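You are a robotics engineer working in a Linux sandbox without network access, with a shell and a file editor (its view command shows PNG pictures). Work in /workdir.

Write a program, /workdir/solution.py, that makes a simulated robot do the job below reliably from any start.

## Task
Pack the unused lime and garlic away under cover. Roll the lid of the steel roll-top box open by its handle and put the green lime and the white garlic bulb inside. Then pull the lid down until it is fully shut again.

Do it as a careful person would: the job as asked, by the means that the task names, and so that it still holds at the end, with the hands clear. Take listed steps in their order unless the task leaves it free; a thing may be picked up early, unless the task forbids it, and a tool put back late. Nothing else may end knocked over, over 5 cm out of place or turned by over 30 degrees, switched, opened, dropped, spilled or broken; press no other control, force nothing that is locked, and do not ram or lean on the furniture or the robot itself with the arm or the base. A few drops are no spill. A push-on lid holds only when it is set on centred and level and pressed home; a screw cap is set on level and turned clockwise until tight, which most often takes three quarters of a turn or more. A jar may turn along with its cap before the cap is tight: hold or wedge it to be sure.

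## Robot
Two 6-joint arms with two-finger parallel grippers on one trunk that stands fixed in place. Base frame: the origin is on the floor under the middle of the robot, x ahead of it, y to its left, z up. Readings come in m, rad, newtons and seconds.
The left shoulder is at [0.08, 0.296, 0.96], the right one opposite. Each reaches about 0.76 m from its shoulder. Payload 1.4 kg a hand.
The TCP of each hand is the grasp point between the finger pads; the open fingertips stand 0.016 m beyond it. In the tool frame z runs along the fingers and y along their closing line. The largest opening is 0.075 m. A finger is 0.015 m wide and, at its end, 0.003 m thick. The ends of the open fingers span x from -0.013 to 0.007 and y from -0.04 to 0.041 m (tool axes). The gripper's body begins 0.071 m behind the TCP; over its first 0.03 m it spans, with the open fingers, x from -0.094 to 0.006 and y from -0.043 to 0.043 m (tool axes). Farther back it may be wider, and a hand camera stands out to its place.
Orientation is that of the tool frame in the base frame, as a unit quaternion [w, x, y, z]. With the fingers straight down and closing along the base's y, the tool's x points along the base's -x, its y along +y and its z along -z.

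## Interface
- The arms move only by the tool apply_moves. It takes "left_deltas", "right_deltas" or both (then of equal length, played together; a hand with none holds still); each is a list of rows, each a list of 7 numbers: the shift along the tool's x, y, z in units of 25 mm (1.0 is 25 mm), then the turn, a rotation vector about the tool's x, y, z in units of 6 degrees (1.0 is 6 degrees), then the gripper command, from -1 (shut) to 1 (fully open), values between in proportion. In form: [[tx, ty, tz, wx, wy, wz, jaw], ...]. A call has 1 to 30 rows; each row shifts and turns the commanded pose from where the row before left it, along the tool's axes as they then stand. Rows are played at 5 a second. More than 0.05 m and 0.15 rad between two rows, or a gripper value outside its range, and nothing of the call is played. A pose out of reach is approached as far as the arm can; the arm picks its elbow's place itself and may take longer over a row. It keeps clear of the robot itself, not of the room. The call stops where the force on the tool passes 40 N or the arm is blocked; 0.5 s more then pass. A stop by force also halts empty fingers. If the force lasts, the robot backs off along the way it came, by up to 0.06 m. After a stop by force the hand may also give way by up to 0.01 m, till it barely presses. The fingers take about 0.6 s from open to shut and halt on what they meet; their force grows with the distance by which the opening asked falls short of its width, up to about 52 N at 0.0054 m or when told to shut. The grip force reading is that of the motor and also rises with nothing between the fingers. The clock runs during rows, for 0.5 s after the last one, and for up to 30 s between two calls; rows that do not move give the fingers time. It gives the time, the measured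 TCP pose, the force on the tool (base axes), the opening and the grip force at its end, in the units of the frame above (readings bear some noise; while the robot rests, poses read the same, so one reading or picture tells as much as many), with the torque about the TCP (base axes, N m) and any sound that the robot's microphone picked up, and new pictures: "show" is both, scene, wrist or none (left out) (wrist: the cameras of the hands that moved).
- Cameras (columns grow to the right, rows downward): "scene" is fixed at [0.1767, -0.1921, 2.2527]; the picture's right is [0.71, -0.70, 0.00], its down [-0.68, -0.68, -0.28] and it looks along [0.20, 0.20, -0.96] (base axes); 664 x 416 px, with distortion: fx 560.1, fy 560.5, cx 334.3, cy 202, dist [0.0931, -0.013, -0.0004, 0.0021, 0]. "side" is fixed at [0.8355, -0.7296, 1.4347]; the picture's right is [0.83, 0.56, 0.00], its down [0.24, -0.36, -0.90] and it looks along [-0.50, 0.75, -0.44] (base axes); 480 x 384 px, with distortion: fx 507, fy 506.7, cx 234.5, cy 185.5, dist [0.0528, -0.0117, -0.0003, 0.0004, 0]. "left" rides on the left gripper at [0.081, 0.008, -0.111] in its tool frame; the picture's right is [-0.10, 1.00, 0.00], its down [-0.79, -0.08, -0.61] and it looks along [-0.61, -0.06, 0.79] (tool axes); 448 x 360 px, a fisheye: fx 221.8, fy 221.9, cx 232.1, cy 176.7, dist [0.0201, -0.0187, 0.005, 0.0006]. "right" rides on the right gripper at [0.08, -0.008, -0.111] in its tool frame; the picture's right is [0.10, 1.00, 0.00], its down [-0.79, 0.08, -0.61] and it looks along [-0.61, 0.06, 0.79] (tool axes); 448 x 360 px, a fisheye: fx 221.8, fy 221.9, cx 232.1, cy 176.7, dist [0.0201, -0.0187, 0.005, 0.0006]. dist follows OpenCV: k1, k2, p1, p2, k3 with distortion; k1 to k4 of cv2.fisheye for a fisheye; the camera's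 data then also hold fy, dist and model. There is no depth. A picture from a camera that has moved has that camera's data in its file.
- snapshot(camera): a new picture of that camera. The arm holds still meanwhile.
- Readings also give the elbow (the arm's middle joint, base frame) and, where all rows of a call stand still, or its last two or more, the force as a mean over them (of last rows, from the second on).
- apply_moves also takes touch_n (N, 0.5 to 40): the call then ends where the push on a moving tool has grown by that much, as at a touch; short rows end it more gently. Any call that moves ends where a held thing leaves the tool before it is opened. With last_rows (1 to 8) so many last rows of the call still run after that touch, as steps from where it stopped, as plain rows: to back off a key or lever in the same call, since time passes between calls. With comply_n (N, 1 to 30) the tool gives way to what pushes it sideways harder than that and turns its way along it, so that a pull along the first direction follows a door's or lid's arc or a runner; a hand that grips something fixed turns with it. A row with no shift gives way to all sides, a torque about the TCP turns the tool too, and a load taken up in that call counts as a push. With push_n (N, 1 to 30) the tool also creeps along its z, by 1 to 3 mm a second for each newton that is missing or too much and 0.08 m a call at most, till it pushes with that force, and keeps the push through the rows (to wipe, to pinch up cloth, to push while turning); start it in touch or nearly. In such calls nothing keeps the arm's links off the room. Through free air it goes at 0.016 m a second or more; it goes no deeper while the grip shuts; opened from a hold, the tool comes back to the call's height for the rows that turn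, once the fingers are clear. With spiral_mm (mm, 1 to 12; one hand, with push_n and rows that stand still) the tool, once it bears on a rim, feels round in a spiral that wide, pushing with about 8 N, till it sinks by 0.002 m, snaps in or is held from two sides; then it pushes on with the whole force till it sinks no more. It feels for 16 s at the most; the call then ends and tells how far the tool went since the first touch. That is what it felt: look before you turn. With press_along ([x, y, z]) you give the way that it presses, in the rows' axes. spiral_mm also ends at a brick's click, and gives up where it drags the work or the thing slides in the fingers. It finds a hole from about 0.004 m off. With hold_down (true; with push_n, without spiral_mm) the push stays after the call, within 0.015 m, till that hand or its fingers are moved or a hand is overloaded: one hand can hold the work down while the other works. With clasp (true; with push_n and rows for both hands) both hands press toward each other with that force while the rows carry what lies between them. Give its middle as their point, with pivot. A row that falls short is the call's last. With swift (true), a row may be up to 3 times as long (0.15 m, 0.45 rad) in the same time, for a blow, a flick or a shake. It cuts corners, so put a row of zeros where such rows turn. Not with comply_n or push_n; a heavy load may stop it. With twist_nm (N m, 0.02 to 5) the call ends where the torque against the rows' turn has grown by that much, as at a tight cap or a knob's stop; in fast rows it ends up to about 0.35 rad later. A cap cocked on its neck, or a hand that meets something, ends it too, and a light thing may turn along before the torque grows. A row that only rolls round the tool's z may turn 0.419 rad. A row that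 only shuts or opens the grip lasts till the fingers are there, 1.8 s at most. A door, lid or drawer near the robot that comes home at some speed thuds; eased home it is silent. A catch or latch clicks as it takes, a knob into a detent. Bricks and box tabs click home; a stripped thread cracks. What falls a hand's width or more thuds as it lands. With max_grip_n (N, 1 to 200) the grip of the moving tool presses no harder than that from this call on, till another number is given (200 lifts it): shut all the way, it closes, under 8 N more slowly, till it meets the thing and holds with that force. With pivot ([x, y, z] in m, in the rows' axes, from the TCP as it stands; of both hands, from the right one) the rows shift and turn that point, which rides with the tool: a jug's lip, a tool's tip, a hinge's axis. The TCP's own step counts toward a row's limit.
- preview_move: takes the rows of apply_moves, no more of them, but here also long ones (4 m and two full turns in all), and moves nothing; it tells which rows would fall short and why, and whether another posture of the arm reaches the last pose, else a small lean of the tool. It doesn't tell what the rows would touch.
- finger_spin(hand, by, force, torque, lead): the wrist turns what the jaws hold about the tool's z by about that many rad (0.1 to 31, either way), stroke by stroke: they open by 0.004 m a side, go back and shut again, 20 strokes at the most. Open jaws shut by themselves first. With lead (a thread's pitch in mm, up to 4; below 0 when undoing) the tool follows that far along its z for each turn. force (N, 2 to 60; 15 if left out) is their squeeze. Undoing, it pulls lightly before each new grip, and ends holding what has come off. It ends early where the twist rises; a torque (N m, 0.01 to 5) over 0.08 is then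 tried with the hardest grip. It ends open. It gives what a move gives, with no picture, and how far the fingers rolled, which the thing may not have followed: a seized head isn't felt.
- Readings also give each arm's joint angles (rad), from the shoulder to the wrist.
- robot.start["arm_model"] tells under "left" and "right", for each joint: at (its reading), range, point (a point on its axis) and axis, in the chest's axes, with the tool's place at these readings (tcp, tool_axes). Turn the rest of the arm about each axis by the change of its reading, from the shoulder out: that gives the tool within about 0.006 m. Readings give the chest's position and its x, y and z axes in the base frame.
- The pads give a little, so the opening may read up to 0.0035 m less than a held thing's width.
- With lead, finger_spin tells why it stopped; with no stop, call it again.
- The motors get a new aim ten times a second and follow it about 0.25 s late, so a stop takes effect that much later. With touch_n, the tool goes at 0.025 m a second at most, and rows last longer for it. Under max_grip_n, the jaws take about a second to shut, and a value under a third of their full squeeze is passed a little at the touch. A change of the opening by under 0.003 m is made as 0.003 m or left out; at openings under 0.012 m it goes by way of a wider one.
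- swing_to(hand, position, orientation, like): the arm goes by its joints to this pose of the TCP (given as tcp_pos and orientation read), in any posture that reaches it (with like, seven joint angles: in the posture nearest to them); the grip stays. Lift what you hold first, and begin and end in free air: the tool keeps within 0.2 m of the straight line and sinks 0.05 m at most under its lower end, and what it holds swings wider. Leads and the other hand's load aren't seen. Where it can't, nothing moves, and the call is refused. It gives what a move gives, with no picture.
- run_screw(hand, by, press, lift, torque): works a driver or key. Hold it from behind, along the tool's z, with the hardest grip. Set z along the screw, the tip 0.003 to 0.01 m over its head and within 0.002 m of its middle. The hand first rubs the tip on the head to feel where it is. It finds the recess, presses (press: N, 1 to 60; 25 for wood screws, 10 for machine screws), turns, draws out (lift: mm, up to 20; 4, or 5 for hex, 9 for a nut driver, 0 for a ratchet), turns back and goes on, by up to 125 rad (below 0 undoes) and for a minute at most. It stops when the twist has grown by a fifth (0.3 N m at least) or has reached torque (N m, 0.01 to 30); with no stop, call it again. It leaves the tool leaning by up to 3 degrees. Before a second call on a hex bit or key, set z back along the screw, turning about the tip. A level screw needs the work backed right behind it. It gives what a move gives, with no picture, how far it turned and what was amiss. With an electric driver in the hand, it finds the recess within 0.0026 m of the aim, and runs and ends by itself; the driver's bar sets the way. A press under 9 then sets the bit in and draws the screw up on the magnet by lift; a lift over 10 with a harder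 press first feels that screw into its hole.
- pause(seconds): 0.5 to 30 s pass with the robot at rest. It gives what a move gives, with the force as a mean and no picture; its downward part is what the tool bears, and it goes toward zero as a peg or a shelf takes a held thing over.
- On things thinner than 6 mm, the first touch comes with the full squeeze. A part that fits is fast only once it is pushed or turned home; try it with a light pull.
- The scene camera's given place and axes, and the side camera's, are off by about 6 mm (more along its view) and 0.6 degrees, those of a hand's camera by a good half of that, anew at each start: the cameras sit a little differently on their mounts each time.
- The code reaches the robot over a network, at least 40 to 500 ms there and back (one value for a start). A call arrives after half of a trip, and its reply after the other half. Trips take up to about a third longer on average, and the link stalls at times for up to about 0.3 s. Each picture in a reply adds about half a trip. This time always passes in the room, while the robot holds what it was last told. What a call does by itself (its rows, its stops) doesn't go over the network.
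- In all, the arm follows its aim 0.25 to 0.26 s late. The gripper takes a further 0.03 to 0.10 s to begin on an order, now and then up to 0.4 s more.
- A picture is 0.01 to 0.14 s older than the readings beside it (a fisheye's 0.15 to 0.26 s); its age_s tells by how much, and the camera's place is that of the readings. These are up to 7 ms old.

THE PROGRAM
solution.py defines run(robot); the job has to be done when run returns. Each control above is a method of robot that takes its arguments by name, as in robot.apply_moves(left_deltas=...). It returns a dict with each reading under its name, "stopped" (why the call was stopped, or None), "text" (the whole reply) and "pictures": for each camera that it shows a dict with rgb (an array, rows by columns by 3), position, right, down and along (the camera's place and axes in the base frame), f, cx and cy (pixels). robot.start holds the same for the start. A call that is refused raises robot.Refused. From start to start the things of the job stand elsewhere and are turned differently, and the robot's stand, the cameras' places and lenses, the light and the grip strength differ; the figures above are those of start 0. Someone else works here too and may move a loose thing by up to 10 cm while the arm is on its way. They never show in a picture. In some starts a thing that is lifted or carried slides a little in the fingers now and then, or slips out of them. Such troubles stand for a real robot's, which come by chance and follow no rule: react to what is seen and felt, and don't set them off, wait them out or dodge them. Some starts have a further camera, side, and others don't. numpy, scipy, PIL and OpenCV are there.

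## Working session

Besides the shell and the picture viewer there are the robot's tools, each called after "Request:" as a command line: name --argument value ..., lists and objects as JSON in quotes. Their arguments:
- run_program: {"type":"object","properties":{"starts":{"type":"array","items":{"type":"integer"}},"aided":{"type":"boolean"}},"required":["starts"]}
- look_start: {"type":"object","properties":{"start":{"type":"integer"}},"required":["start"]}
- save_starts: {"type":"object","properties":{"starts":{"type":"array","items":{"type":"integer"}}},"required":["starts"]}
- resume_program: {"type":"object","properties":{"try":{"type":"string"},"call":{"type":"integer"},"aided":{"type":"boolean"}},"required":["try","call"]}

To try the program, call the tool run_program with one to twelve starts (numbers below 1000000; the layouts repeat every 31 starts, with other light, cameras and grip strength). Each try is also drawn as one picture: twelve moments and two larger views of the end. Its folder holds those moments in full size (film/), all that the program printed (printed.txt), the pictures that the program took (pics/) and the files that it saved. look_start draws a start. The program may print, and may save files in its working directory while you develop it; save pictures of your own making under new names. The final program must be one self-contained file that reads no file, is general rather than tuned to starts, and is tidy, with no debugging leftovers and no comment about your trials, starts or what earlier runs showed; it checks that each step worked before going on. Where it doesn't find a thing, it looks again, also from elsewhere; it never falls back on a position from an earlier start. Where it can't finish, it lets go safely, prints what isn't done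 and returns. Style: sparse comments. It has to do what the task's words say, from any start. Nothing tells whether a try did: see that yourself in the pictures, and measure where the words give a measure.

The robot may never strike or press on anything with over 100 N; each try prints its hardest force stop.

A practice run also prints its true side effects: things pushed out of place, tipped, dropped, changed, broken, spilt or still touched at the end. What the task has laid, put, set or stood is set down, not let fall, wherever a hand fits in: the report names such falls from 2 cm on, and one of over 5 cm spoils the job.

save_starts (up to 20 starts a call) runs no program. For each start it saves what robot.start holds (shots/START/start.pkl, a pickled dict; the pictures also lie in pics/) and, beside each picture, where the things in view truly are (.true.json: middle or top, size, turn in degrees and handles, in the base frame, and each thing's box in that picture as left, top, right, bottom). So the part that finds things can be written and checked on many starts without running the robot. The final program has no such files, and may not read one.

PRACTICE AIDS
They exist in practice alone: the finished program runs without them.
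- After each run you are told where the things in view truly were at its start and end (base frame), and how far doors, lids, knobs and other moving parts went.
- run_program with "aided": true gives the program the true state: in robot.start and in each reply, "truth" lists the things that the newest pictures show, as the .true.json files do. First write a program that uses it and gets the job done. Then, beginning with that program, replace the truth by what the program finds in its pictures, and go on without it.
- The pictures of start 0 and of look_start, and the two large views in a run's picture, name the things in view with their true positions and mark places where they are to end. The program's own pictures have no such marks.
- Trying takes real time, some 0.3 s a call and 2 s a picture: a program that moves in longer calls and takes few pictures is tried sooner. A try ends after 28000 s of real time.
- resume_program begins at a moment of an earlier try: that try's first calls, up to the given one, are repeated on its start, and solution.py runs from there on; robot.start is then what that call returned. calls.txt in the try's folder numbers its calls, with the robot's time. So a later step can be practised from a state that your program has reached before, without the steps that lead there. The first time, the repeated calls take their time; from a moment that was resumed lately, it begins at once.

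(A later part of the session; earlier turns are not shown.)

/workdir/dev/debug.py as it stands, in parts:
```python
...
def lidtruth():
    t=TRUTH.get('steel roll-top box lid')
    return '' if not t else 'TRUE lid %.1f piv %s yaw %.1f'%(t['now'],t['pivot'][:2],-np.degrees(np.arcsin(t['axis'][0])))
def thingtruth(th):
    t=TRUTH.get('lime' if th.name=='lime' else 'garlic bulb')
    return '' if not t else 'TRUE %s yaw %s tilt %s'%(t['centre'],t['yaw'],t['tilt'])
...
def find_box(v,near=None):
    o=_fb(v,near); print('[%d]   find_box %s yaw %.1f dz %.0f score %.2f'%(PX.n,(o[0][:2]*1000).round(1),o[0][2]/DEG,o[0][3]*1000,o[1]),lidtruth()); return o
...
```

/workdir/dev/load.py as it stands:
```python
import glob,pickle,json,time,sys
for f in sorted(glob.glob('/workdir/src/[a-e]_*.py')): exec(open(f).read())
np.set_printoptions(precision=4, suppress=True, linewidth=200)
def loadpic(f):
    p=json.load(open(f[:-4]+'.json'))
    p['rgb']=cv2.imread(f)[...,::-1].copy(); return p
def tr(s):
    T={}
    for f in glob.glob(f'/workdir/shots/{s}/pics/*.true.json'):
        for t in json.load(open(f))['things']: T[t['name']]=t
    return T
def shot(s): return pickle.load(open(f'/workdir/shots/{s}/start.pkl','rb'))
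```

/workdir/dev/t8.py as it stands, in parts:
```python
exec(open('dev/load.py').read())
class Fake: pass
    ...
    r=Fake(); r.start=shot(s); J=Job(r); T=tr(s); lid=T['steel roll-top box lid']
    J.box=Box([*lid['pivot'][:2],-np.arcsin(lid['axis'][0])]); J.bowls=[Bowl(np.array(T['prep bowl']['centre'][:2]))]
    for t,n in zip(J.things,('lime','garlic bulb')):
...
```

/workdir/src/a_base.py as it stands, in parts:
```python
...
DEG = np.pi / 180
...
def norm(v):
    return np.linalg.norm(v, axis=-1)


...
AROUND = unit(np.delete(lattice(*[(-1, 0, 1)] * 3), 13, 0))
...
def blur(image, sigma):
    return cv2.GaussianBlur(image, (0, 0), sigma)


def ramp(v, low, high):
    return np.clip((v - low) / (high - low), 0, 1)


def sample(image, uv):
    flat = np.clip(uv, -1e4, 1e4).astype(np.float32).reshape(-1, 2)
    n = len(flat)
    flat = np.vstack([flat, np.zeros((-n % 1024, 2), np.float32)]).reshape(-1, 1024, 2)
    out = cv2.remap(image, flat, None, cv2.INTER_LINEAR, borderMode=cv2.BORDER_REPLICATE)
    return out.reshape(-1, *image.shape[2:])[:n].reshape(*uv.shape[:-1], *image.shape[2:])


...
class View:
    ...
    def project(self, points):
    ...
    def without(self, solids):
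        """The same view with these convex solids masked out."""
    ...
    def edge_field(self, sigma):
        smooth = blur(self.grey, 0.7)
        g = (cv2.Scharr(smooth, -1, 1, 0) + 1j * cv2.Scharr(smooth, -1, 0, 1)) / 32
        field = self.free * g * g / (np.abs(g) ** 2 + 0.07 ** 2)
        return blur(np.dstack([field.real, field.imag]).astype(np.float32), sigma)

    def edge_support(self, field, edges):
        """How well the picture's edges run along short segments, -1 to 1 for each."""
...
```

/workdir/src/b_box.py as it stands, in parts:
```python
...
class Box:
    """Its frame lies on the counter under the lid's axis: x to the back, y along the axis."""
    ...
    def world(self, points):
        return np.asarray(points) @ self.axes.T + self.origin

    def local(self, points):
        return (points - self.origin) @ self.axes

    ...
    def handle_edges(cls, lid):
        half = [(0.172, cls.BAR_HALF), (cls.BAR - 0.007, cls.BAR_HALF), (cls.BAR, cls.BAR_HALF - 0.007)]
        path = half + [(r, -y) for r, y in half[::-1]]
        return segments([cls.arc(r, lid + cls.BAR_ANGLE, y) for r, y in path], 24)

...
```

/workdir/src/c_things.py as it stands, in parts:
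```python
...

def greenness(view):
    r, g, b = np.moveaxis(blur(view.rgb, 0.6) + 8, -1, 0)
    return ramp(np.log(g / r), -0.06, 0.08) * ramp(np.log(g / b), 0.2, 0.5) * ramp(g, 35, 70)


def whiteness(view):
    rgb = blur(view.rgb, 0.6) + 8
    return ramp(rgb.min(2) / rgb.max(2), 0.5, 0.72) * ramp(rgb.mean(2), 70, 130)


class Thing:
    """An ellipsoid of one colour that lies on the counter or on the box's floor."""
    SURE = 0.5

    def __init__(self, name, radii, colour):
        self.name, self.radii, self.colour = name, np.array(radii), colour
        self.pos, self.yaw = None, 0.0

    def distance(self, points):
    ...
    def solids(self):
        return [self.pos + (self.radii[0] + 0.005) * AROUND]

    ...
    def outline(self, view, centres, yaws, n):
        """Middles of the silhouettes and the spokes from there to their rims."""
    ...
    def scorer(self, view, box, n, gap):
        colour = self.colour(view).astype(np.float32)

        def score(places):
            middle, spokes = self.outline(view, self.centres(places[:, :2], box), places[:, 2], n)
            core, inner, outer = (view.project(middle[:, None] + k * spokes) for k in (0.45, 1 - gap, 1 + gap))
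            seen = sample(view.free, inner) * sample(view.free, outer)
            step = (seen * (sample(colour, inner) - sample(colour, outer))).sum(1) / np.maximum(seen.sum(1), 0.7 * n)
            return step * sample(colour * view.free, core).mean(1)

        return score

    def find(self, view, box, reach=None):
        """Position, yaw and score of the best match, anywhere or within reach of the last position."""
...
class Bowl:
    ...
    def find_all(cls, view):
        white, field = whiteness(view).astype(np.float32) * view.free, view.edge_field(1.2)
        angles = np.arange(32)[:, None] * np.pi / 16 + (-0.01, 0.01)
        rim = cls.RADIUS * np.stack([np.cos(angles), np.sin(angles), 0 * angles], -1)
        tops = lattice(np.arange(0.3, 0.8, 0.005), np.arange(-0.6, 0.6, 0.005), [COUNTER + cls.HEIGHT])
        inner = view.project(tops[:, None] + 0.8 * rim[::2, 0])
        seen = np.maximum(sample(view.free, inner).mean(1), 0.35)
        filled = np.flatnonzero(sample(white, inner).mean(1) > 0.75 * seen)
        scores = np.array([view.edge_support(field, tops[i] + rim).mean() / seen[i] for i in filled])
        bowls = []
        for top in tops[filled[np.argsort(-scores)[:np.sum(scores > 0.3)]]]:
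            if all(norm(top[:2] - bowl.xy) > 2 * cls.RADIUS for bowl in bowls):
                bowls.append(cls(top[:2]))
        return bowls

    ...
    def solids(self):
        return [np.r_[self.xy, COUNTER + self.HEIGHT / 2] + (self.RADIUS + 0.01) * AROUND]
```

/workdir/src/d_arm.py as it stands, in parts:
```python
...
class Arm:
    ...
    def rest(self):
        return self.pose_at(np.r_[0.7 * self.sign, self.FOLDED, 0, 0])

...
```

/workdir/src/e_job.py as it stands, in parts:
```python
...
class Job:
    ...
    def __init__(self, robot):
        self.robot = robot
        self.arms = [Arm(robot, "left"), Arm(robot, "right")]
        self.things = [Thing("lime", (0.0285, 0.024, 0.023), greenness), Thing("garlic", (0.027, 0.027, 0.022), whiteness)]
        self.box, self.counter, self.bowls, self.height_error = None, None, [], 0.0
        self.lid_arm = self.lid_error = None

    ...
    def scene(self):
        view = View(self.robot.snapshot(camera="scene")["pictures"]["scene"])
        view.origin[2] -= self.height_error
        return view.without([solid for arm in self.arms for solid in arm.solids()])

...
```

```bash
cd /workdir; cat >> dev/debug.py <<'E'
import builtins as _b
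_LOG=[]
def print(*a,**k):
    line=' '.join(map(str,a)); _LOG.append(line)
    if not line.startswith(('[','      ##')): _b.print(line)
_run3=run
def run(robot):
    _run3(robot); open('log.txt','w').write('\n'.join(_LOG)+'\n')
E
cat >> dev/load.py <<'E'
def mkview(d):
    v=View.__new__(View); v.__dict__.update(d); v.rgb=v.rgb.astype(np.float32); v.free=v.free.astype(np.float32); v.grey=np.log(v.rgb.mean(2)+12); return v
def dumps(pattern,kind):
    for f in sorted(glob.glob(f'/workdir/runs/{pattern}/dump.pkl')):
        for d in pickle.load(open(f,'rb')):
            if d['kind']==kind:
                d['run']=f.split('/')[-2]; d['view']=mkview(d['view']); d['box']=Box(*d['box']); yield d
def mkthing(n): return Thing("lime",(0.0285,0.024,0.023),greenness) if n=='lime' else Thing("garlic",(0.027,0.027,0.022),whiteness)
E
cat > dev/crops.py <<'E'
exec(open('dev/load.py').read())
name=sys.argv[2]; tiles=[]; row=[]; last=None
for d in dumps(sys.argv[1],'spot'):
    if d['name']!=name or d['true'] is None: continue
    if d['run']!=last and row: tiles.append(row); row=[]
    last=d['run']
    v=d['view']; t=mkthing(name); m,sp=t.outline(v,d['true'][None],np.array([d['T']['yaw']*DEG]),24); uv=v.project(m[:,None]+sp)[0]
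    c=uv.mean(0); r=norm(uv-c).mean(); k=55/r
    M=np.array([[k,0,110-k*c[0]],[0,k,110-k*c[1]]]); im=cv2.warpAffine(v.rgb[...,::-1].astype(np.uint8),M,(220,220),flags=cv2.INTER_CUBIC)
    for p in uv@M[:,:2].T+M[:,2]: cv2.circle(im,tuple(p.round().astype(int)),1,(255,0,0),-1)
    cv2.putText(im,'%s %d r%.0f'%(d['run'][9:],d['n'],r),(2,12),0,0.45,(0,255,255)); row.append(im)
tiles.append(row); n=max(map(len,tiles))
rows=[np.hstack(r+[0*r[0]]*(n-len(r))) for r in tiles]
if len(rows)%2: rows.append(0*rows[0])
cv2.imwrite('dev/m2.png',np.hstack([np.vstack(rows[::2]),np.vstack(rows[1::2])]))
E
python dev/crops.py '009*' garlic; cp dev/m2.png dev/m3.png; python dev/crops.py '009*' lime
```

```text
(no output)
```

View /workdir/dev/m3.png

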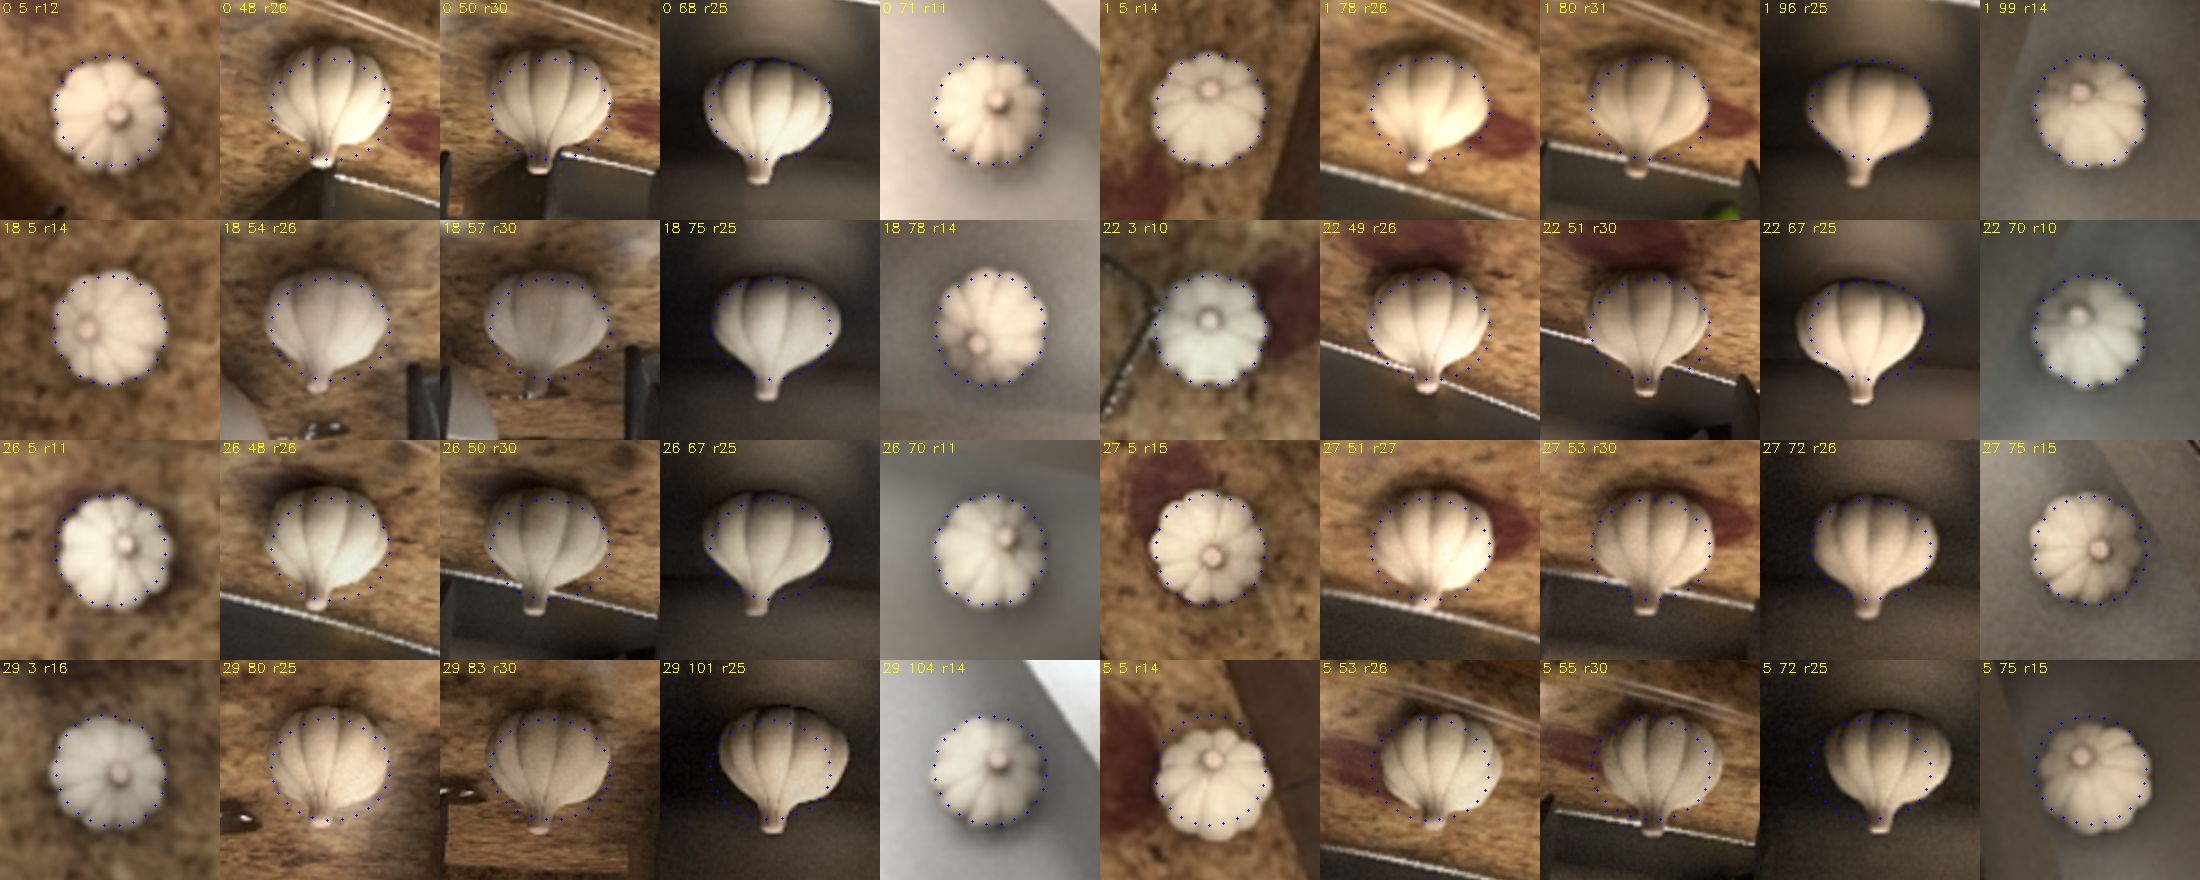

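View /workdir/dev/m2.png

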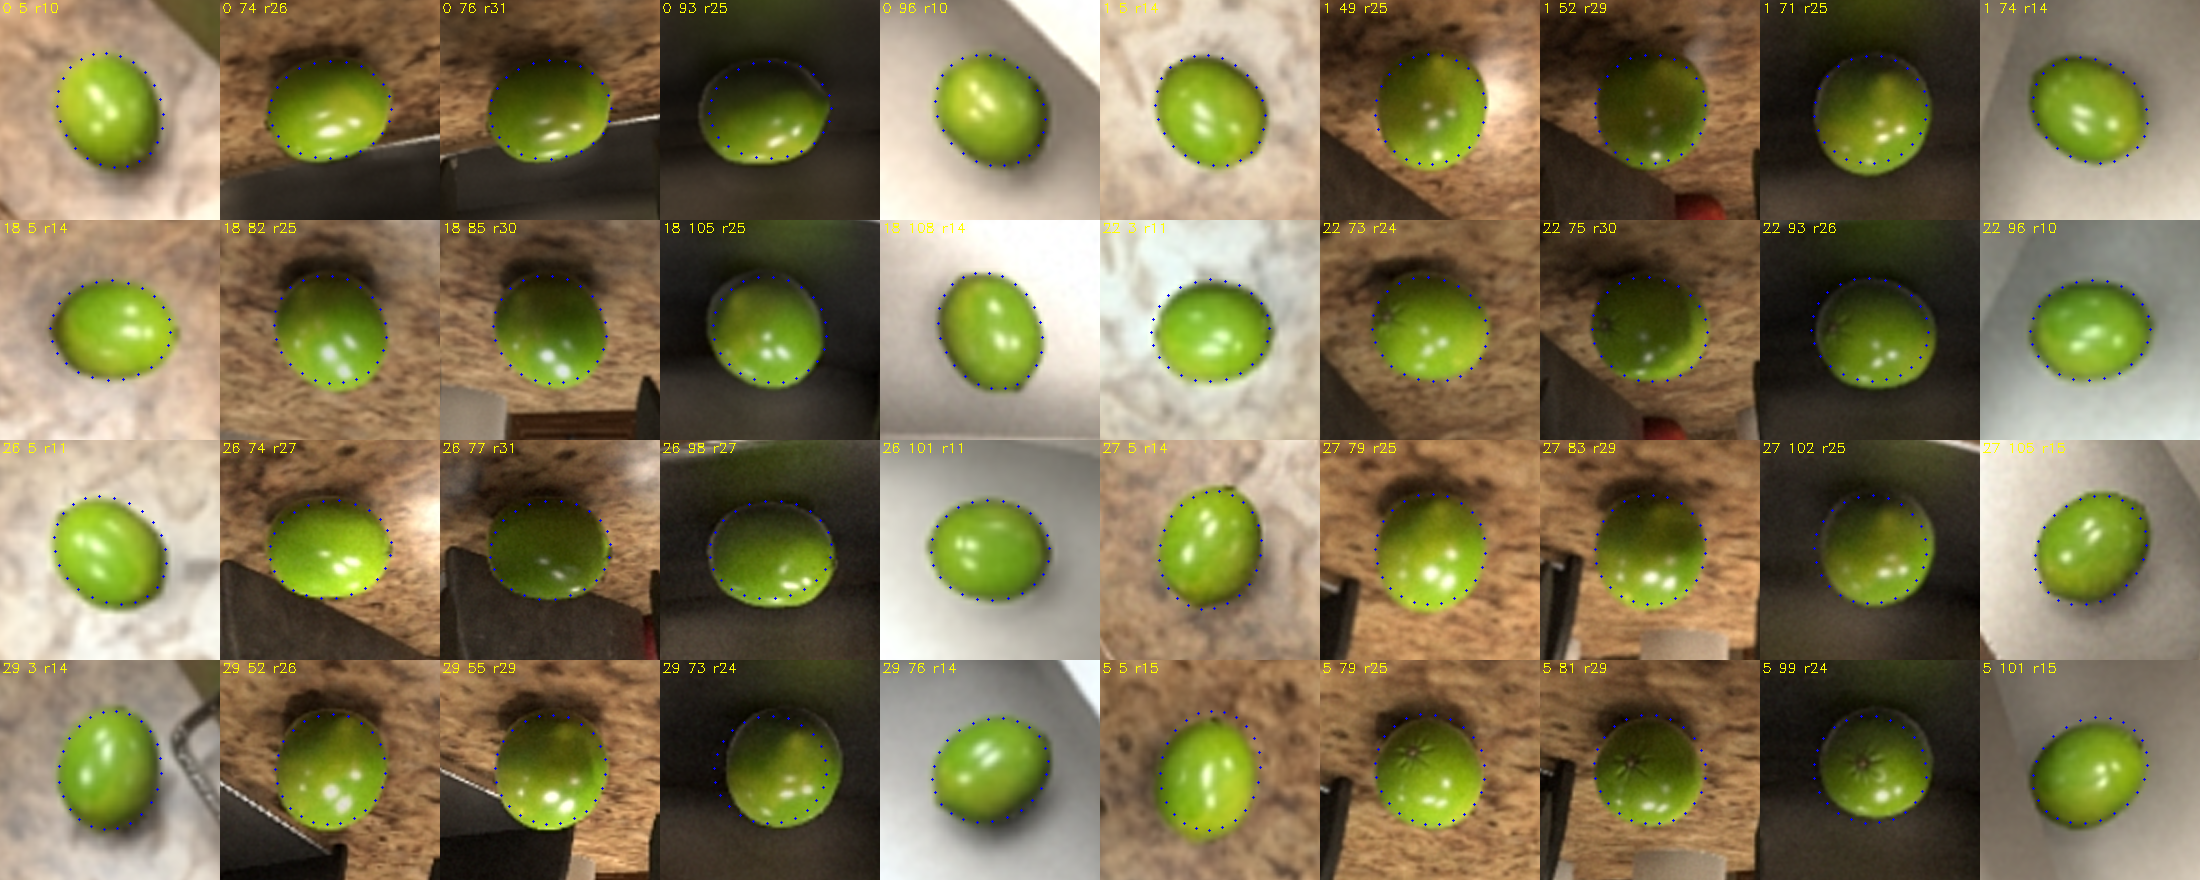

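```bash
cd /workdir; python - <<'E'
s=open('src/c_things.py').read()
a=s.index('def greenness'); b=s.index('class Thing')
s=s[:a]+'''def green(view):
    """How green each pixel is, and a map that steps up by about one at the rim of a green thing."""
    r, g, b = np.moveaxis(blur(view.rgb, 0.7) + 4, -1, 0)
    likeness = ramp(np.log(g / r), -0.08, 0.06) * ramp(np.log(g / b), 0.2, 0.5) * ramp(g, 20, 40)
    return likeness, likeness


def white(view):
    rgb = blur(view.rgb, 1.2 if view.fisheye else 0.7) + 8
    return ramp(rgb.min(2) / rgb.max(2), 0.45, 0.6) * ramp(rgb.mean(2), 40, 70), np.log(rgb[..., 2]) / 0.4


'''+s[b:]
s=s.replace("colour = self.colour(view).astype(np.float32)","likeness, relief = (np.float32(image) for image in self.colour(view))")
s=s.replace('''            step = (seen * (sample(colour, inner) - sample(colour, outer))).sum(1) / np.maximum(seen.sum(1), 0.7 * n)
            return step * sample(colour * view.free, core).mean(1)
''','''            steps = seen * np.clip(sample(relief, inner) - sample(relief, outer), -1, 1)
            return steps.sum(1) / np.maximum(seen.sum(1), 0.7 * n) * sample(likeness * view.free, core).mean(1)
''')
s=s.replace('''        white, field = whiteness(view).astype(np.float32) * view.free, view.edge_field(1.2)''','''        rgb = view.rgb + 8
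        pale = np.float32(ramp(rgb.min(2) / rgb.max(2), 0.5, 0.72) * ramp(rgb.mean(2), 70, 130)) * view.free
        field = view.edge_field(1.2)''').replace("sample(white, inner)","sample(pale, inner)")
open('src/c_things.py','w').write(s)
s=open('src/e_job.py').read()
s=s.replace('greenness','green').replace('(0.027, 0.027, 0.022), whiteness','(0.028, 0.028, 0.019), white')
open('src/e_job.py','w').write(s)
s=open('dev/load.py').read()
s=s.replace('greenness','green').replace('(0.027,0.027,0.022),whiteness','(0.028,0.028,0.019),white')
open('dev/load.py','w').write(s)
E
cat > dev/t9.py <<'E'
exec(open('dev/load.py').read())
name=sys.argv[2]; last=None
for d in dumps(sys.argv[1],'spot'):
    if d['name']!=name or d['true'] is None: continue
    if d['run']!=last: print('\n%-3s'%d['run'][9:],end=''); last=d['run']
    v=d['view']; t=mkthing(name); t.pos=d['true']; t.yaw=d['T']['yaw']*DEG
    p,yaw,sc=t.find(v,d['box'],0.03)
    big=[t.pos+0.04*AROUND]
    p2,_,sc2=t.find(v.without(big),d['box'],0.12 if v.fisheye else None)
    print('| %s %.2f %3.0f %3.0f f%.2f'%('w' if v.fisheye else 's',sc,*((p-t.pos)[:2]*1000),sc2),end=' ')
print()
E
python dev/t9.py '009*' garlic; python dev/t9.py '009*' lime
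```

```text
0  | s 1.00  -3  -2 f0.59 | w 0.96  -4  -1 f0.37 | w 0.96  -3  -1 f0.37 | w 0.97   9  -1 f0.33 | s 0.52   0   3 f0.57 
1  | s 1.00   0  -1 f0.52 | w 0.98   0  -1 f0.53 | w 0.98   1   1 f0.46 | w 0.96  13   0 f0.16 | s 0.87  -1   1 f0.64 
18 | s 1.00  -3  -1 f0.51 | w 0.98  -3  -2 f0.39 | w 0.99  -4  -2 f0.41 | w 0.96  -0   2 f0.25 | s 0.84  -2   0 f0.51 
22 | s 1.00   0  -1 f0.54 | w 0.98   2  -1 f0.34 | w 0.90   2  -2 f0.28 | w 0.95   9  -4 f0.28 | s 0.89   1   1 f0.60 
26 | s 1.00  -2  -3 f0.52 | w 0.99  -2  -2 f0.46 | w 0.92  -4  -4 f0.47 | w 0.98  -3  -2 f0.18 | s 0.82   0   0 f0.53 
27 | s 1.00   0   2 f0.46 | w 0.98  -2   2 f0.35 | w 0.95   0   3 f0.33 | w 0.97   0   2 f0.30 | s 0.80  -1   3 f0.53 
29 | s 1.00  -2   0 f0.60 | w 0.93  -3   1 f0.54 | w 0.95   0   0 f0.41 | w 0.98 -11   4 f0.22 | s 0.50  -3   3 f0.54 
5  | s 1.00   1   6 f0.57 | w 0.95  -1   6 f0.39 | w 0.99  -2   5 f0.40 | w 0.99  -6   8 f0.23 | s 1.00  -1   4 f0.73 

0  | s 0.97  -1   1 f0.00 | w 0.89   3  -2 f0.00 | w 0.87   3  -2 f0.00 | w 0.70  22  -8 f0.16 | s 0.98   1   0 f0.00 
1  | s 0.99  -0   2 f0.00 | w 0.70   3   0 f0.00 | w 0.51   7  -2 f0.00 | w 0.71  13   2 f0.06 | s 0.99   2   1 f0.00 
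18 | s 1.00   0   3 f0.00 | w 0.91   2   6 f0.00 | w 0.82   3   7 f0.00 | w 0.86   7  -1 f0.11 | s 0.99   1   1 f0.00 
22 | s 1.00  -3   1 f0.00 | w 0.96   1   0 f0.00 | w 0.90   2  -1 f0.00 | w 0.83  13   2 f0.11 | s 1.00  -0  -0 f0.00 
26 | s 0.99  -2   1 f0.00 | w 0.90   1  -2 f0.00 | w 0.84   2  -4 f0.00 | w 0.61  15  -5 f0.06 | s 1.00   0   0 f0.00 
27 | s 0.99   1   3 f0.09 | w 0.92   4   5 f0.00 | w 0.79   8   8 f0.00 | w 0.89   6   6 f0.01 | s 0.99   2   2 f0.00 
29 | s 0.98  -1   2 f0.00 | w 0.89   2   4 f0.00 | w 0.80   7   9 f0.00 | w 0.90   8   7 f0.05 | s 0.96   1   0 f0.00 
5  | s 1.00   5   4 f0.00 | w 0.94   6   5 f0.00 | w 0.74   7   5 f0.00 | w 0.89  -0   3 f0.11 | s 1.00   1   2 f0.00 
```

```bash
cd /workdir; python - <<'E'
s=open('src/c_things.py').read()
s=s.replace('''    likeness = ramp(np.log(g / r), -0.08, 0.06) * ramp(np.log(g / b), 0.2, 0.5) * ramp(g, 20, 40)
    return likeness, likeness
''','''    likeness = ramp(np.log(g / r), -0.15, 0.0) * ramp(np.log(g / b), 0.2, 0.5) * ramp(g, 15, 30)
    return likeness, np.log(g * g / (r * b)) / 0.45
''')
s=s.replace('''            return steps.sum(1) / np.maximum(seen.sum(1), 0.7 * n) * sample(likeness * view.free, core).mean(1)
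''','''            weakest = (steps + 0.7 * (1 - seen)).reshape(len(places), 4, -1).mean(2).min(1)
            rim = 0.7 * steps.sum(1) / np.maximum(seen.sum(1), 0.7 * n) + 0.3 * weakest
            return rim * sample(likeness * view.free, core).mean(1)
''')
open('src/c_things.py','w').write(s)
s=open('dev/t9.py').read()
s=s.replace("end=' ')","end=' ')\n    if sc2>0.45: print(np.round(d['box'].local(p2)[:2],2),end='')")
open('dev/t9.py','w').write(s)
E
python dev/t9.py '009*' garlic; python dev/t9.py '009*' lime
```

```text
0  | s 1.00  -3  -2 f0.52 [-0.2   0.09]| w 0.94  -4  -2 f0.36 | w 0.95  -2   0 f0.36 | w 0.96  10  -1 f0.30 | s 0.44   1   2 f0.50 [0.1  0.46]
1  | s 1.00   0  -1 f0.48 [0.07 0.5 ]| w 0.97  -1  -1 f0.47 [-0.24 -0.22]| w 0.97   1   1 f0.43 | w 0.94  15  -1 f0.18 | s 0.82  -1   1 f0.56 [0.01 0.17]
18 | s 1.00  -3  -1 f0.44 | w 0.96  -3  -2 f0.38 | w 0.97  -3  -2 f0.34 | w 0.94   0   2 f0.26 | s 0.81  -2   1 f0.44 
22 | s 1.00   0  -1 f0.49 [0.08 0.53]| w 0.97   3   0 f0.30 | w 0.90   2  -1 f0.24 | w 0.94  13  -3 f0.24 | s 0.87  -0   1 f0.50 [-0.17  0.22]
26 | s 1.00  -2  -3 f0.47 [0.06 0.48]| w 0.97  -3  -3 f0.39 | w 0.90  -4  -4 f0.45 [-0.32 -0.13]| w 0.95  -3  -2 f0.17 | s 0.76  -1   1 f0.44 
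27 | s 1.00   0   3 f0.41 | w 0.96  -2   2 f0.31 | w 0.94   2   4 f0.29 | w 0.96   0   2 f0.28 | s 0.77  -1   3 f0.49 [0.01 0.1 ]
29 | s 1.00  -2   0 f0.44 | w 0.89  -2   1 f0.51 [-0.23 -0.23]| w 0.95  -2   1 f0.41 | w 0.96 -10   6 f0.19 | s 0.43   0   3 f0.46 [-0.37  0.1 ]
5  | s 1.00   1   6 f0.53 [-0.06 -0.22]| w 0.92  -1   6 f0.35 | w 0.98  -2   5 f0.41 | w 0.98  -7   8 f0.23 | s 1.00  -2   4 f0.67 [0.   0.14]

0  | s 1.00   0   2 f0.00 | w 0.98   4  -4 f0.00 | w 0.97   1  -4 f0.00 | w 0.80   6  -3 f0.27 | s 1.00   1   0 f0.00 
1  | s 1.00  -2   2 f0.00 | w 1.00   2   1 f0.00 | w 0.85   4   1 f0.00 | w 0.95  20  -1 f0.18 | s 1.00   1   2 f0.00 
18 | s 1.00  -1   4 f0.00 | w 0.92   1   4 f0.00 | w 0.90   0   4 f0.00 | w 0.93   6  -4 f0.14 | s 1.00   3   1 f0.00 
22 | s 1.00  -2   1 f0.06 | w 1.00   2  -2 f0.00 | w 1.00  -5  -1 f0.00 | w 1.00  45   3 f0.12 | s 1.00  -1   0 f0.07 
26 | s 1.00  -3   0 f0.00 | w 0.97   3  -1 f0.00 | w 1.00  -7   2 f0.00 | w 0.91  11   3 f0.12 | s 1.00   0   1 f0.00 
27 | s 1.00   4   3 f0.49 [-0.14  0.17]| w 0.96   3   4 f0.00 | w 0.93   0  -1 f0.00 | w 0.99   5   5 f0.06 | s 1.00   5   3 f0.00 
29 | s 0.99   0   4 f0.00 | w 0.93   2   2 f0.00 | w 0.67   1   1 f0.00 | w 0.96   2   5 f0.14 | s 0.99   2   2 f0.02 
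5  | s 1.00   4   4 f0.00 | w 1.00   7   5 f0.00 | w 0.96   6   8 f0.00 | w 0.95  -1   3 f0.20 | s 1.00  -1   2 f0.00 
```

```bash
cd /workdir; python - <<'E'
s=open('src/c_things.py').read()
s=s.replace("np.clip(sample(relief, inner) - sample(relief, outer), -1, 1)","np.tanh(sample(relief, inner) - sample(relief, outer))")
s=s.replace("np.log(g * g / (r * b)) / 0.45","likeness + np.minimum(np.log(g * g / (r * b)), 0.9) / 0.7")
s=s.replace("np.log(rgb[..., 2]) / 0.4","np.log(rgb[..., 2]) / 0.33")
open('src/c_things.py','w').write(s)
E
python dev/t9.py '009*' garlic; python dev/t9.py '009*' lime
cat > dev/t10.py <<'E'
exec(open('dev/load.py').read())
class Fake: pass
for s in range(40):
    r=Fake(); r.start=S=shot(s); J=Job(r); T=tr(s); v=View(S['pictures']['scene']).without([x for a in J.arms for x in a.solids()])
    pose,sc=find_box(v); v.origin[2]-=pose[3]; box=Box(pose); off=pose[:2]-T['steel roll-top box lid']['pivot'][:2]
    print('%2d box %.2f'%(s,sc),end=' ')
    for t,n in zip(J.things,('lime','garlic bulb')):
        p,yaw,sc=t.find(v,box); e=p[:2]-off-T[n]['centre'][:2]; t.pos=p
        print('%s %.2f %4.0f %4.0f f%.2f'%(t.name,sc,*(e*1000),t.find(v.without([p+0.04*AROUND]),box)[2]),end=' ')
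    print([np.round((b.xy-off-T['prep bowl']['centre'][:2])*1000).tolist() for b in Bowl.find_all(v.without(box.solids()))])
E
python dev/t10.py
```

```text
0  | s 0.99  -3  -2 f0.52 [-0.2   0.09]| w 0.91  -4  -2 f0.36 | w 0.89  -3  -1 f0.35 | w 0.94  10  -1 f0.31 | s 0.46   1   1 f0.42 
1  | s 0.99   1  -1 f0.50 [-0.    0.52]| w 0.93  -1  -1 f0.48 [-0.24 -0.22]| w 0.93   1   1 f0.42 | w 0.93  15   0 f0.18 | s 0.81  -1   2 f0.55 [0.01 0.17]
18 | s 0.99  -2  -1 f0.43 | w 0.94  -4  -2 f0.40 | w 0.95  -5  -2 f0.36 | w 0.93   1   3 f0.26 | s 0.77  -2   1 f0.45 
22 | s 0.99   1  -1 f0.53 [-0.16  0.22]| w 0.93   3   0 f0.29 | w 0.87   2  -1 f0.24 | w 0.91   9  -4 f0.25 | s 0.81  -0   1 f0.52 [-0.17  0.22]
26 | s 0.99  -1  -3 f0.46 [0.07 0.49]| w 0.96  -3  -3 f0.39 | w 0.83  -4  -4 f0.41 | w 0.95  -2  -2 f0.18 | s 0.72  -1   1 f0.46 [0.06 0.49]
27 | s 0.99  -0   3 f0.40 | w 0.94  -2   2 f0.31 | w 0.90   2   3 f0.29 | w 0.95   1   2 f0.29 | s 0.72  -1   3 f0.47 [0.01 0.1 ]
29 | s 0.99  -2  -1 f0.37 | w 0.84  -4   0 f0.49 [-0.23 -0.23]| w 0.91  -3   1 f0.40 | w 0.95  -9   5 f0.20 | s 0.44   0   3 f0.45 
5  | s 0.99   1   7 f0.53 [-0.06 -0.22]| w 0.91  -2   6 f0.36 | w 0.96  -1   5 f0.40 | w 0.96  -6   8 f0.22 | s 0.91  -1   4 f0.64 [0.   0.14]

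0  | s 0.97  -1   1 f0.00 | w 0.86   2  -2 f0.00 | w 0.93   1  -2 f0.00 | w 0.56  19 -10 f0.30 | s 0.97   1  -1 f0.00 
1  | s 0.97  -1   1 f0.00 | w 0.93   2   0 f0.00 | w 0.81   3  -1 f-0.00 | w 0.77  13   0 f0.17 | s 0.97   1   0 f0.00 
18 | s 0.97  -1   3 f0.00 | w 0.88   2   5 f0.00 | w 0.85   2   5 f0.00 | w 0.87   9  -1 f0.14 | s 0.97   1   1 f0.00 
22 | s 0.97  -3   1 f0.03 | w 0.95  -1   0 f0.00 | w 0.96  -1   0 f0.00 | w 0.76  10   3 f0.12 | s 0.97  -0   1 f0.03 
26 | s 0.97  -2   1 f0.00 | w 0.86  -1  -1 f0.00 | w 0.93   0  -1 f0.00 | w 0.47   8   2 f0.13 | s 0.97   0   1 f0.00 
27 | s 0.96   1   2 f0.51 [-0.14  0.17]| w 0.90   3   3 f0.00 | w 0.85   4   4 f0.00 | w 0.94   2   4 f0.05 | s 0.96   2   1 f0.00 
29 | s 0.96  -1   2 f0.00 | w 0.88   2   3 f0.00 | w 0.82   3   5 f0.00 | w 0.92   2   5 f0.15 | s 0.94   1   1 f0.01 
5  | s 0.97   4   4 f0.00 | w 0.95   6   5 f0.00 | w 0.88   6   6 f0.00 | w 0.85  -1   3 f0.19 | s 0.97   1   2 f0.00 
 0 box 0.56 lime 0.97   -2    1 f0.00 garlic 0.99   -3   -2 f0.55 [[-1.0, -4.0]]
 1 box 0.52 lime 0.97   -1    1 f0.00 garlic 0.99    1   -1 f0.52 [[4.0, -1.0], [219.0, 820.0]]
 2 box 0.57 lime 0.97    3    2 f0.13 garlic 0.99   -0    2 f0.39 [[-1.0, 3.0]]
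 3 box 0.57 lime 0.95   -3   -2 f0.18 garlic 0.99    1   -3 f0.42 [[5.0, -2.0]]
 4 box 0.42 lime 0.96   -3    0 f0.00 garlic 0.90    5   -0 f0.49 [[1.0, -2.0]]
 5 box 0.50 lime 0.97    4    4 f0.00 garlic 0.99    1    6 f0.59 [[-2.0, 3.0]]
 6 box 0.57 lime 0.96    2    6 f0.00 garlic 0.99   -2    6 f0.42 [[101.0, 911.0], [-4.0, 5.0]]
 7 box 0.50 lime 0.97   -6   -0 f0.00 garlic 0.99   -4   -1 f0.38 [[-1.0, -0.0]]
 8 box 0.49 lime 0.97    1    3 f0.00 garlic 0.99    1    3 f0.42 [[0.0, 4.0]]
 9 box 0.52 lime 0.98    4    7 f0.00 garlic 0.99   -4    7 f0.41 [[-4.0, 5.0]]
10 box 0.59 lime 0.97    1    2 f0.00 garlic 0.99   -1    2 f0.38 [[2.0, 2.0]]
11 box 0.58 lime 0.96   -2   -2 f0.01 garlic 0.99    2   -3 f0.44 [[5.0, -2.0]]
12 box 0.50 lime 0.96    1    3 f0.00 garlic 0.99   -1    5 f0.47 [[-6.0, 3.0]]
13 box 0.45 lime 0.95    1    2 f0.00 garlic 0.99   -1    3 f0.56 [[1.0, 2.0], [211.0, 772.0]]
14 box 0.59 lime 0.97    1    1 f0.40 garlic 0.99    3   -1 f0.50 []
15 box 0.59 lime 0.98    1   -1 f0.00 garlic 0.99    1   -2 f0.44 [[3.0, -6.0]]
16 box 0.58 lime 0.97    1    1 f0.00 garlic 0.99    1   -1 f0.42 [[-1.0, 0.0]]
17 box 0.53 lime 0.97   -0    2 f0.00 garlic 1.00    1    1 f0.38 [[1.0, 4.0]]
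18 box 0.49 lime 0.97   -1    3 f0.00 garlic 0.61   -3   -2 f0.42 [[-2.0, -3.0]]
19 box 0.54 lime 0.97   -1    3 f0.00 garlic 0.99   -1    2 f0.42 [[-1.0, 2.0]]
20 box 0.49 lime 0.96    1    1 f0.00 garlic 1.00    2    1 f0.36 [[3.0, -1.0]]
21 box 0.55 lime 0.98   -1    3 f0.00 garlic 0.99   -3    2 f0.53 [[-2.0, -2.0], [68.0, 854.0]]
22 box 0.50 lime 0.97   -3    2 f0.03 garlic 0.99    0   -1 f0.53 [[2.0, -2.0], [143.0, 849.0]]
23 box 0.56 lime 0.96    0    3 f0.00 garlic 0.94   -1    2 f0.45 [[-1.0, -1.0]]
24 box 0.40 lime 0.96   -2   -1 f0.00 garlic 0.99    1   -2 f0.46 [[-1.0, -3.0]]
25 box 0.50 lime 0.96    1    1 f0.00 garlic 0.98   -0    1 f0.50 [[1.0, -1.0], [81.0, 804.0], [256.0, 814.0]]
26 box 0.51 lime 0.97   -2    1 f0.00 garlic 0.99   -0   -3 f0.46 [[1.0, -2.0]]
27 box 0.56 lime 0.96    1    2 f0.50 garlic 0.99   -0    2 f0.39 [[1.0, -1.0]]
28 box 0.53 lime 0.97    3    3 f0.00 garlic 1.00    2    5 f0.52 [[2.0, 3.0]]
29 box 0.55 lime 0.96   -0    1 f0.00 garlic 0.99   -1   -1 f0.37 [[-3.0, -4.0]]
30 box 0.54 lime 0.97   -1   -0 f0.00 garlic 0.99    2    1 f0.43 [[1.0, 3.0]]
31 box 0.55 lime 0.96    0    1 f0.00 garlic 0.99   -2    1 f0.57 [[-4.0, -0.0]]
32 box 0.56 lime 0.97    1    1 f0.00 garlic 0.96    0   -0 f0.51 [[4.0, -3.0]]
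33 box 0.55 lime 0.97    1    3 f0.14 garlic 0.99   -1    1 f0.38 [[-4.0, -2.0]]
34 box 0.55 lime 0.95   -1    2 f0.00 garlic 0.99   -1    0 f0.49 [[-1.0, -1.0]]
35 box 0.52 lime 0.97   -0    2 f0.00 garlic 0.47  298  725 f0.47 [[0.0, 1.0], [275.0, 817.0]]
36 box 0.50 lime 0.97    3   -0 f0.00 garlic 0.99    2    2 f0.47 [[227.0, 790.0], [2.0, -0.0]]
37 box 0.47 lime 0.97    2    5 f0.00 garlic 0.99   -3    5 f0.61 [[-5.0, 0.0], [75.0, 870.0]]
38 box 0.50 lime 0.97    1    5 f0.00 garlic 0.99   -1    5 f0.42 [[-3.0, 6.0]]
39 box 0.54 lime 0.95    0    4 f0.00 garlic 0.98   -3    2 f0.36 []
```

```bash
cd /workdir; cat > dev/t11.py <<'E'
exec(open('dev/load.py').read())
A=np.arange(-4,79)*DEG
for d in dumps(sys.argv[1],'lid'):
    v=d['view']; box=d['box']; edges=box.world(np.array([Box.handle_edges(a) for a in A])); out=[]
    for sg in ((2.5,4,6) if v.fisheye else (0.8,1.2,1.6)):
        s=v.edge_support(v.edge_field(sg),edges); posts=np.r_[:5,-5:0]; s=0.5*s.mean(1)+0.5*s[:,posts].mean(1)
        b=s.argmax(); rest=np.where(np.abs(A-A[b])>6*DEG,s,-1)
        out.append('%3.0f (%.2f) 2nd %3.0f (%.2f)'%(A[b]/DEG,s[b],A[rest.argmax()]/DEG,rest.max()))
    print(d['run'][9:],'w' if v.fisheye else 's',d['T'] and d['T']['now'],'|',' | '.join(out))
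E
python dev/t11.py '009*' | sort -k2,3
```

```text
0 s -0.0 |   1 (0.45) 2nd  56 (0.30) |   1 (0.40) 2nd  56 (0.28) |   1 (0.35) 2nd  56 (0.26)
1 s -0.0 |   1 (0.35) 2nd  75 (0.26) |   0 (0.32) 2nd  75 (0.22) |   0 (0.29) 2nd  75 (0.19)
18 s -0.0 |   3 (0.42) 2nd  -4 (0.37) |   3 (0.36) 2nd  -4 (0.33) |   1 (0.33) 2nd  75 (0.18)
22 s -0.0 |   1 (0.32) 2nd  75 (0.23) |   1 (0.29) 2nd  75 (0.19) |   1 (0.26) 2nd  75 (0.16)
26 s -0.0 |  75 (0.22) 2nd  24 (0.14) |  75 (0.17) 2nd  24 (0.12) |  75 (0.13) 2nd  -2 (0.10)
27 s -0.0 |  -3 (0.45) 2nd   4 (0.41) |  -3 (0.38) 2nd   4 (0.35) |  -1 (0.34) 2nd   6 (0.25)
29 s -0.0 |   2 (0.54) 2nd  56 (0.46) |   2 (0.48) 2nd  56 (0.39) |   1 (0.43) 2nd  56 (0.33)
5 s -0.0 |  -1 (0.41) 2nd   6 (0.22) |  -1 (0.39) 2nd   6 (0.22) |   0 (0.36) 2nd   7 (0.18)
1 s 62.8 |  61 (0.33) 2nd  17 (0.16) |  61 (0.27) 2nd  17 (0.14) |  61 (0.24) 2nd  17 (0.12)
26 s 62.8 |  62 (0.42) 2nd  14 (0.21) |  62 (0.44) 2nd  15 (0.17) |  62 (0.43) 2nd  15 (0.14)
22 s 62.9 |  62 (0.36) 2nd  17 (0.19) |  62 (0.32) 2nd  17 (0.15) |  63 (0.31) 2nd  17 (0.12)
18 s 63.0 |  63 (0.23) 2nd  17 (0.23) |  63 (0.21) 2nd  17 (0.20) |  63 (0.20) 2nd  17 (0.17)
27 s 63.0 |  64 (0.60) 2nd  17 (0.24) |  64 (0.51) 2nd  17 (0.20) |  64 (0.44) 2nd  17 (0.17)
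5 s 63.0 |  64 (0.32) 2nd  77 (0.15) |  64 (0.27) 2nd  77 (0.13) |  64 (0.24) 2nd  77 (0.11)
0 s 63.2 |  62 (0.63) 2nd  52 (0.49) |  62 (0.55) 2nd  52 (0.42) |  62 (0.48) 2nd  52 (0.36)
29 s 63.4 |  62 (0.57) 2nd  52 (0.55) |  62 (0.51) 2nd  52 (0.49) |  62 (0.45) 2nd  52 (0.43)
0 w -0.0 |  21 (0.25) 2nd   0 (0.23) |   0 (0.20) 2nd  21 (0.18) |   0 (0.15) 2nd  21 (0.13)
1 w -0.0 |  20 (0.24) 2nd  -1 (0.18) |  20 (0.20) 2nd  -1 (0.14) |  19 (0.17) 2nd  -1 (0.10)
18 w -0.0 |  -1 (0.19) 2nd  20 (0.18) |   0 (0.16) 2nd  19 (0.15) |  19 (0.14) 2nd   0 (0.12)
22 w -0.0 |  -1 (0.20) 2nd  20 (0.15) |  -1 (0.17) 2nd  19 (0.12) |  -1 (0.13) 2nd  18 (0.12)
26 w -0.0 |   0 (0.27) 2nd  21 (0.21) |   0 (0.23) 2nd  20 (0.19) |   0 (0.17) 2nd  20 (0.16)
27 w -0.0 |  21 (0.27) 2nd   0 (0.26) |   0 (0.22) 2nd  21 (0.20) |   0 (0.16) 2nd  21 (0.15)
29 w -0.0 |   1 (0.29) 2nd  21 (0.20) |   0 (0.23) 2nd  21 (0.14) |   1 (0.17) 2nd  21 (0.10)
5 w -0.0 |  -1 (0.23) 2nd  21 (0.14) |   0 (0.20) 2nd  21 (0.10) |   0 (0.15) 2nd  21 (0.07)
```

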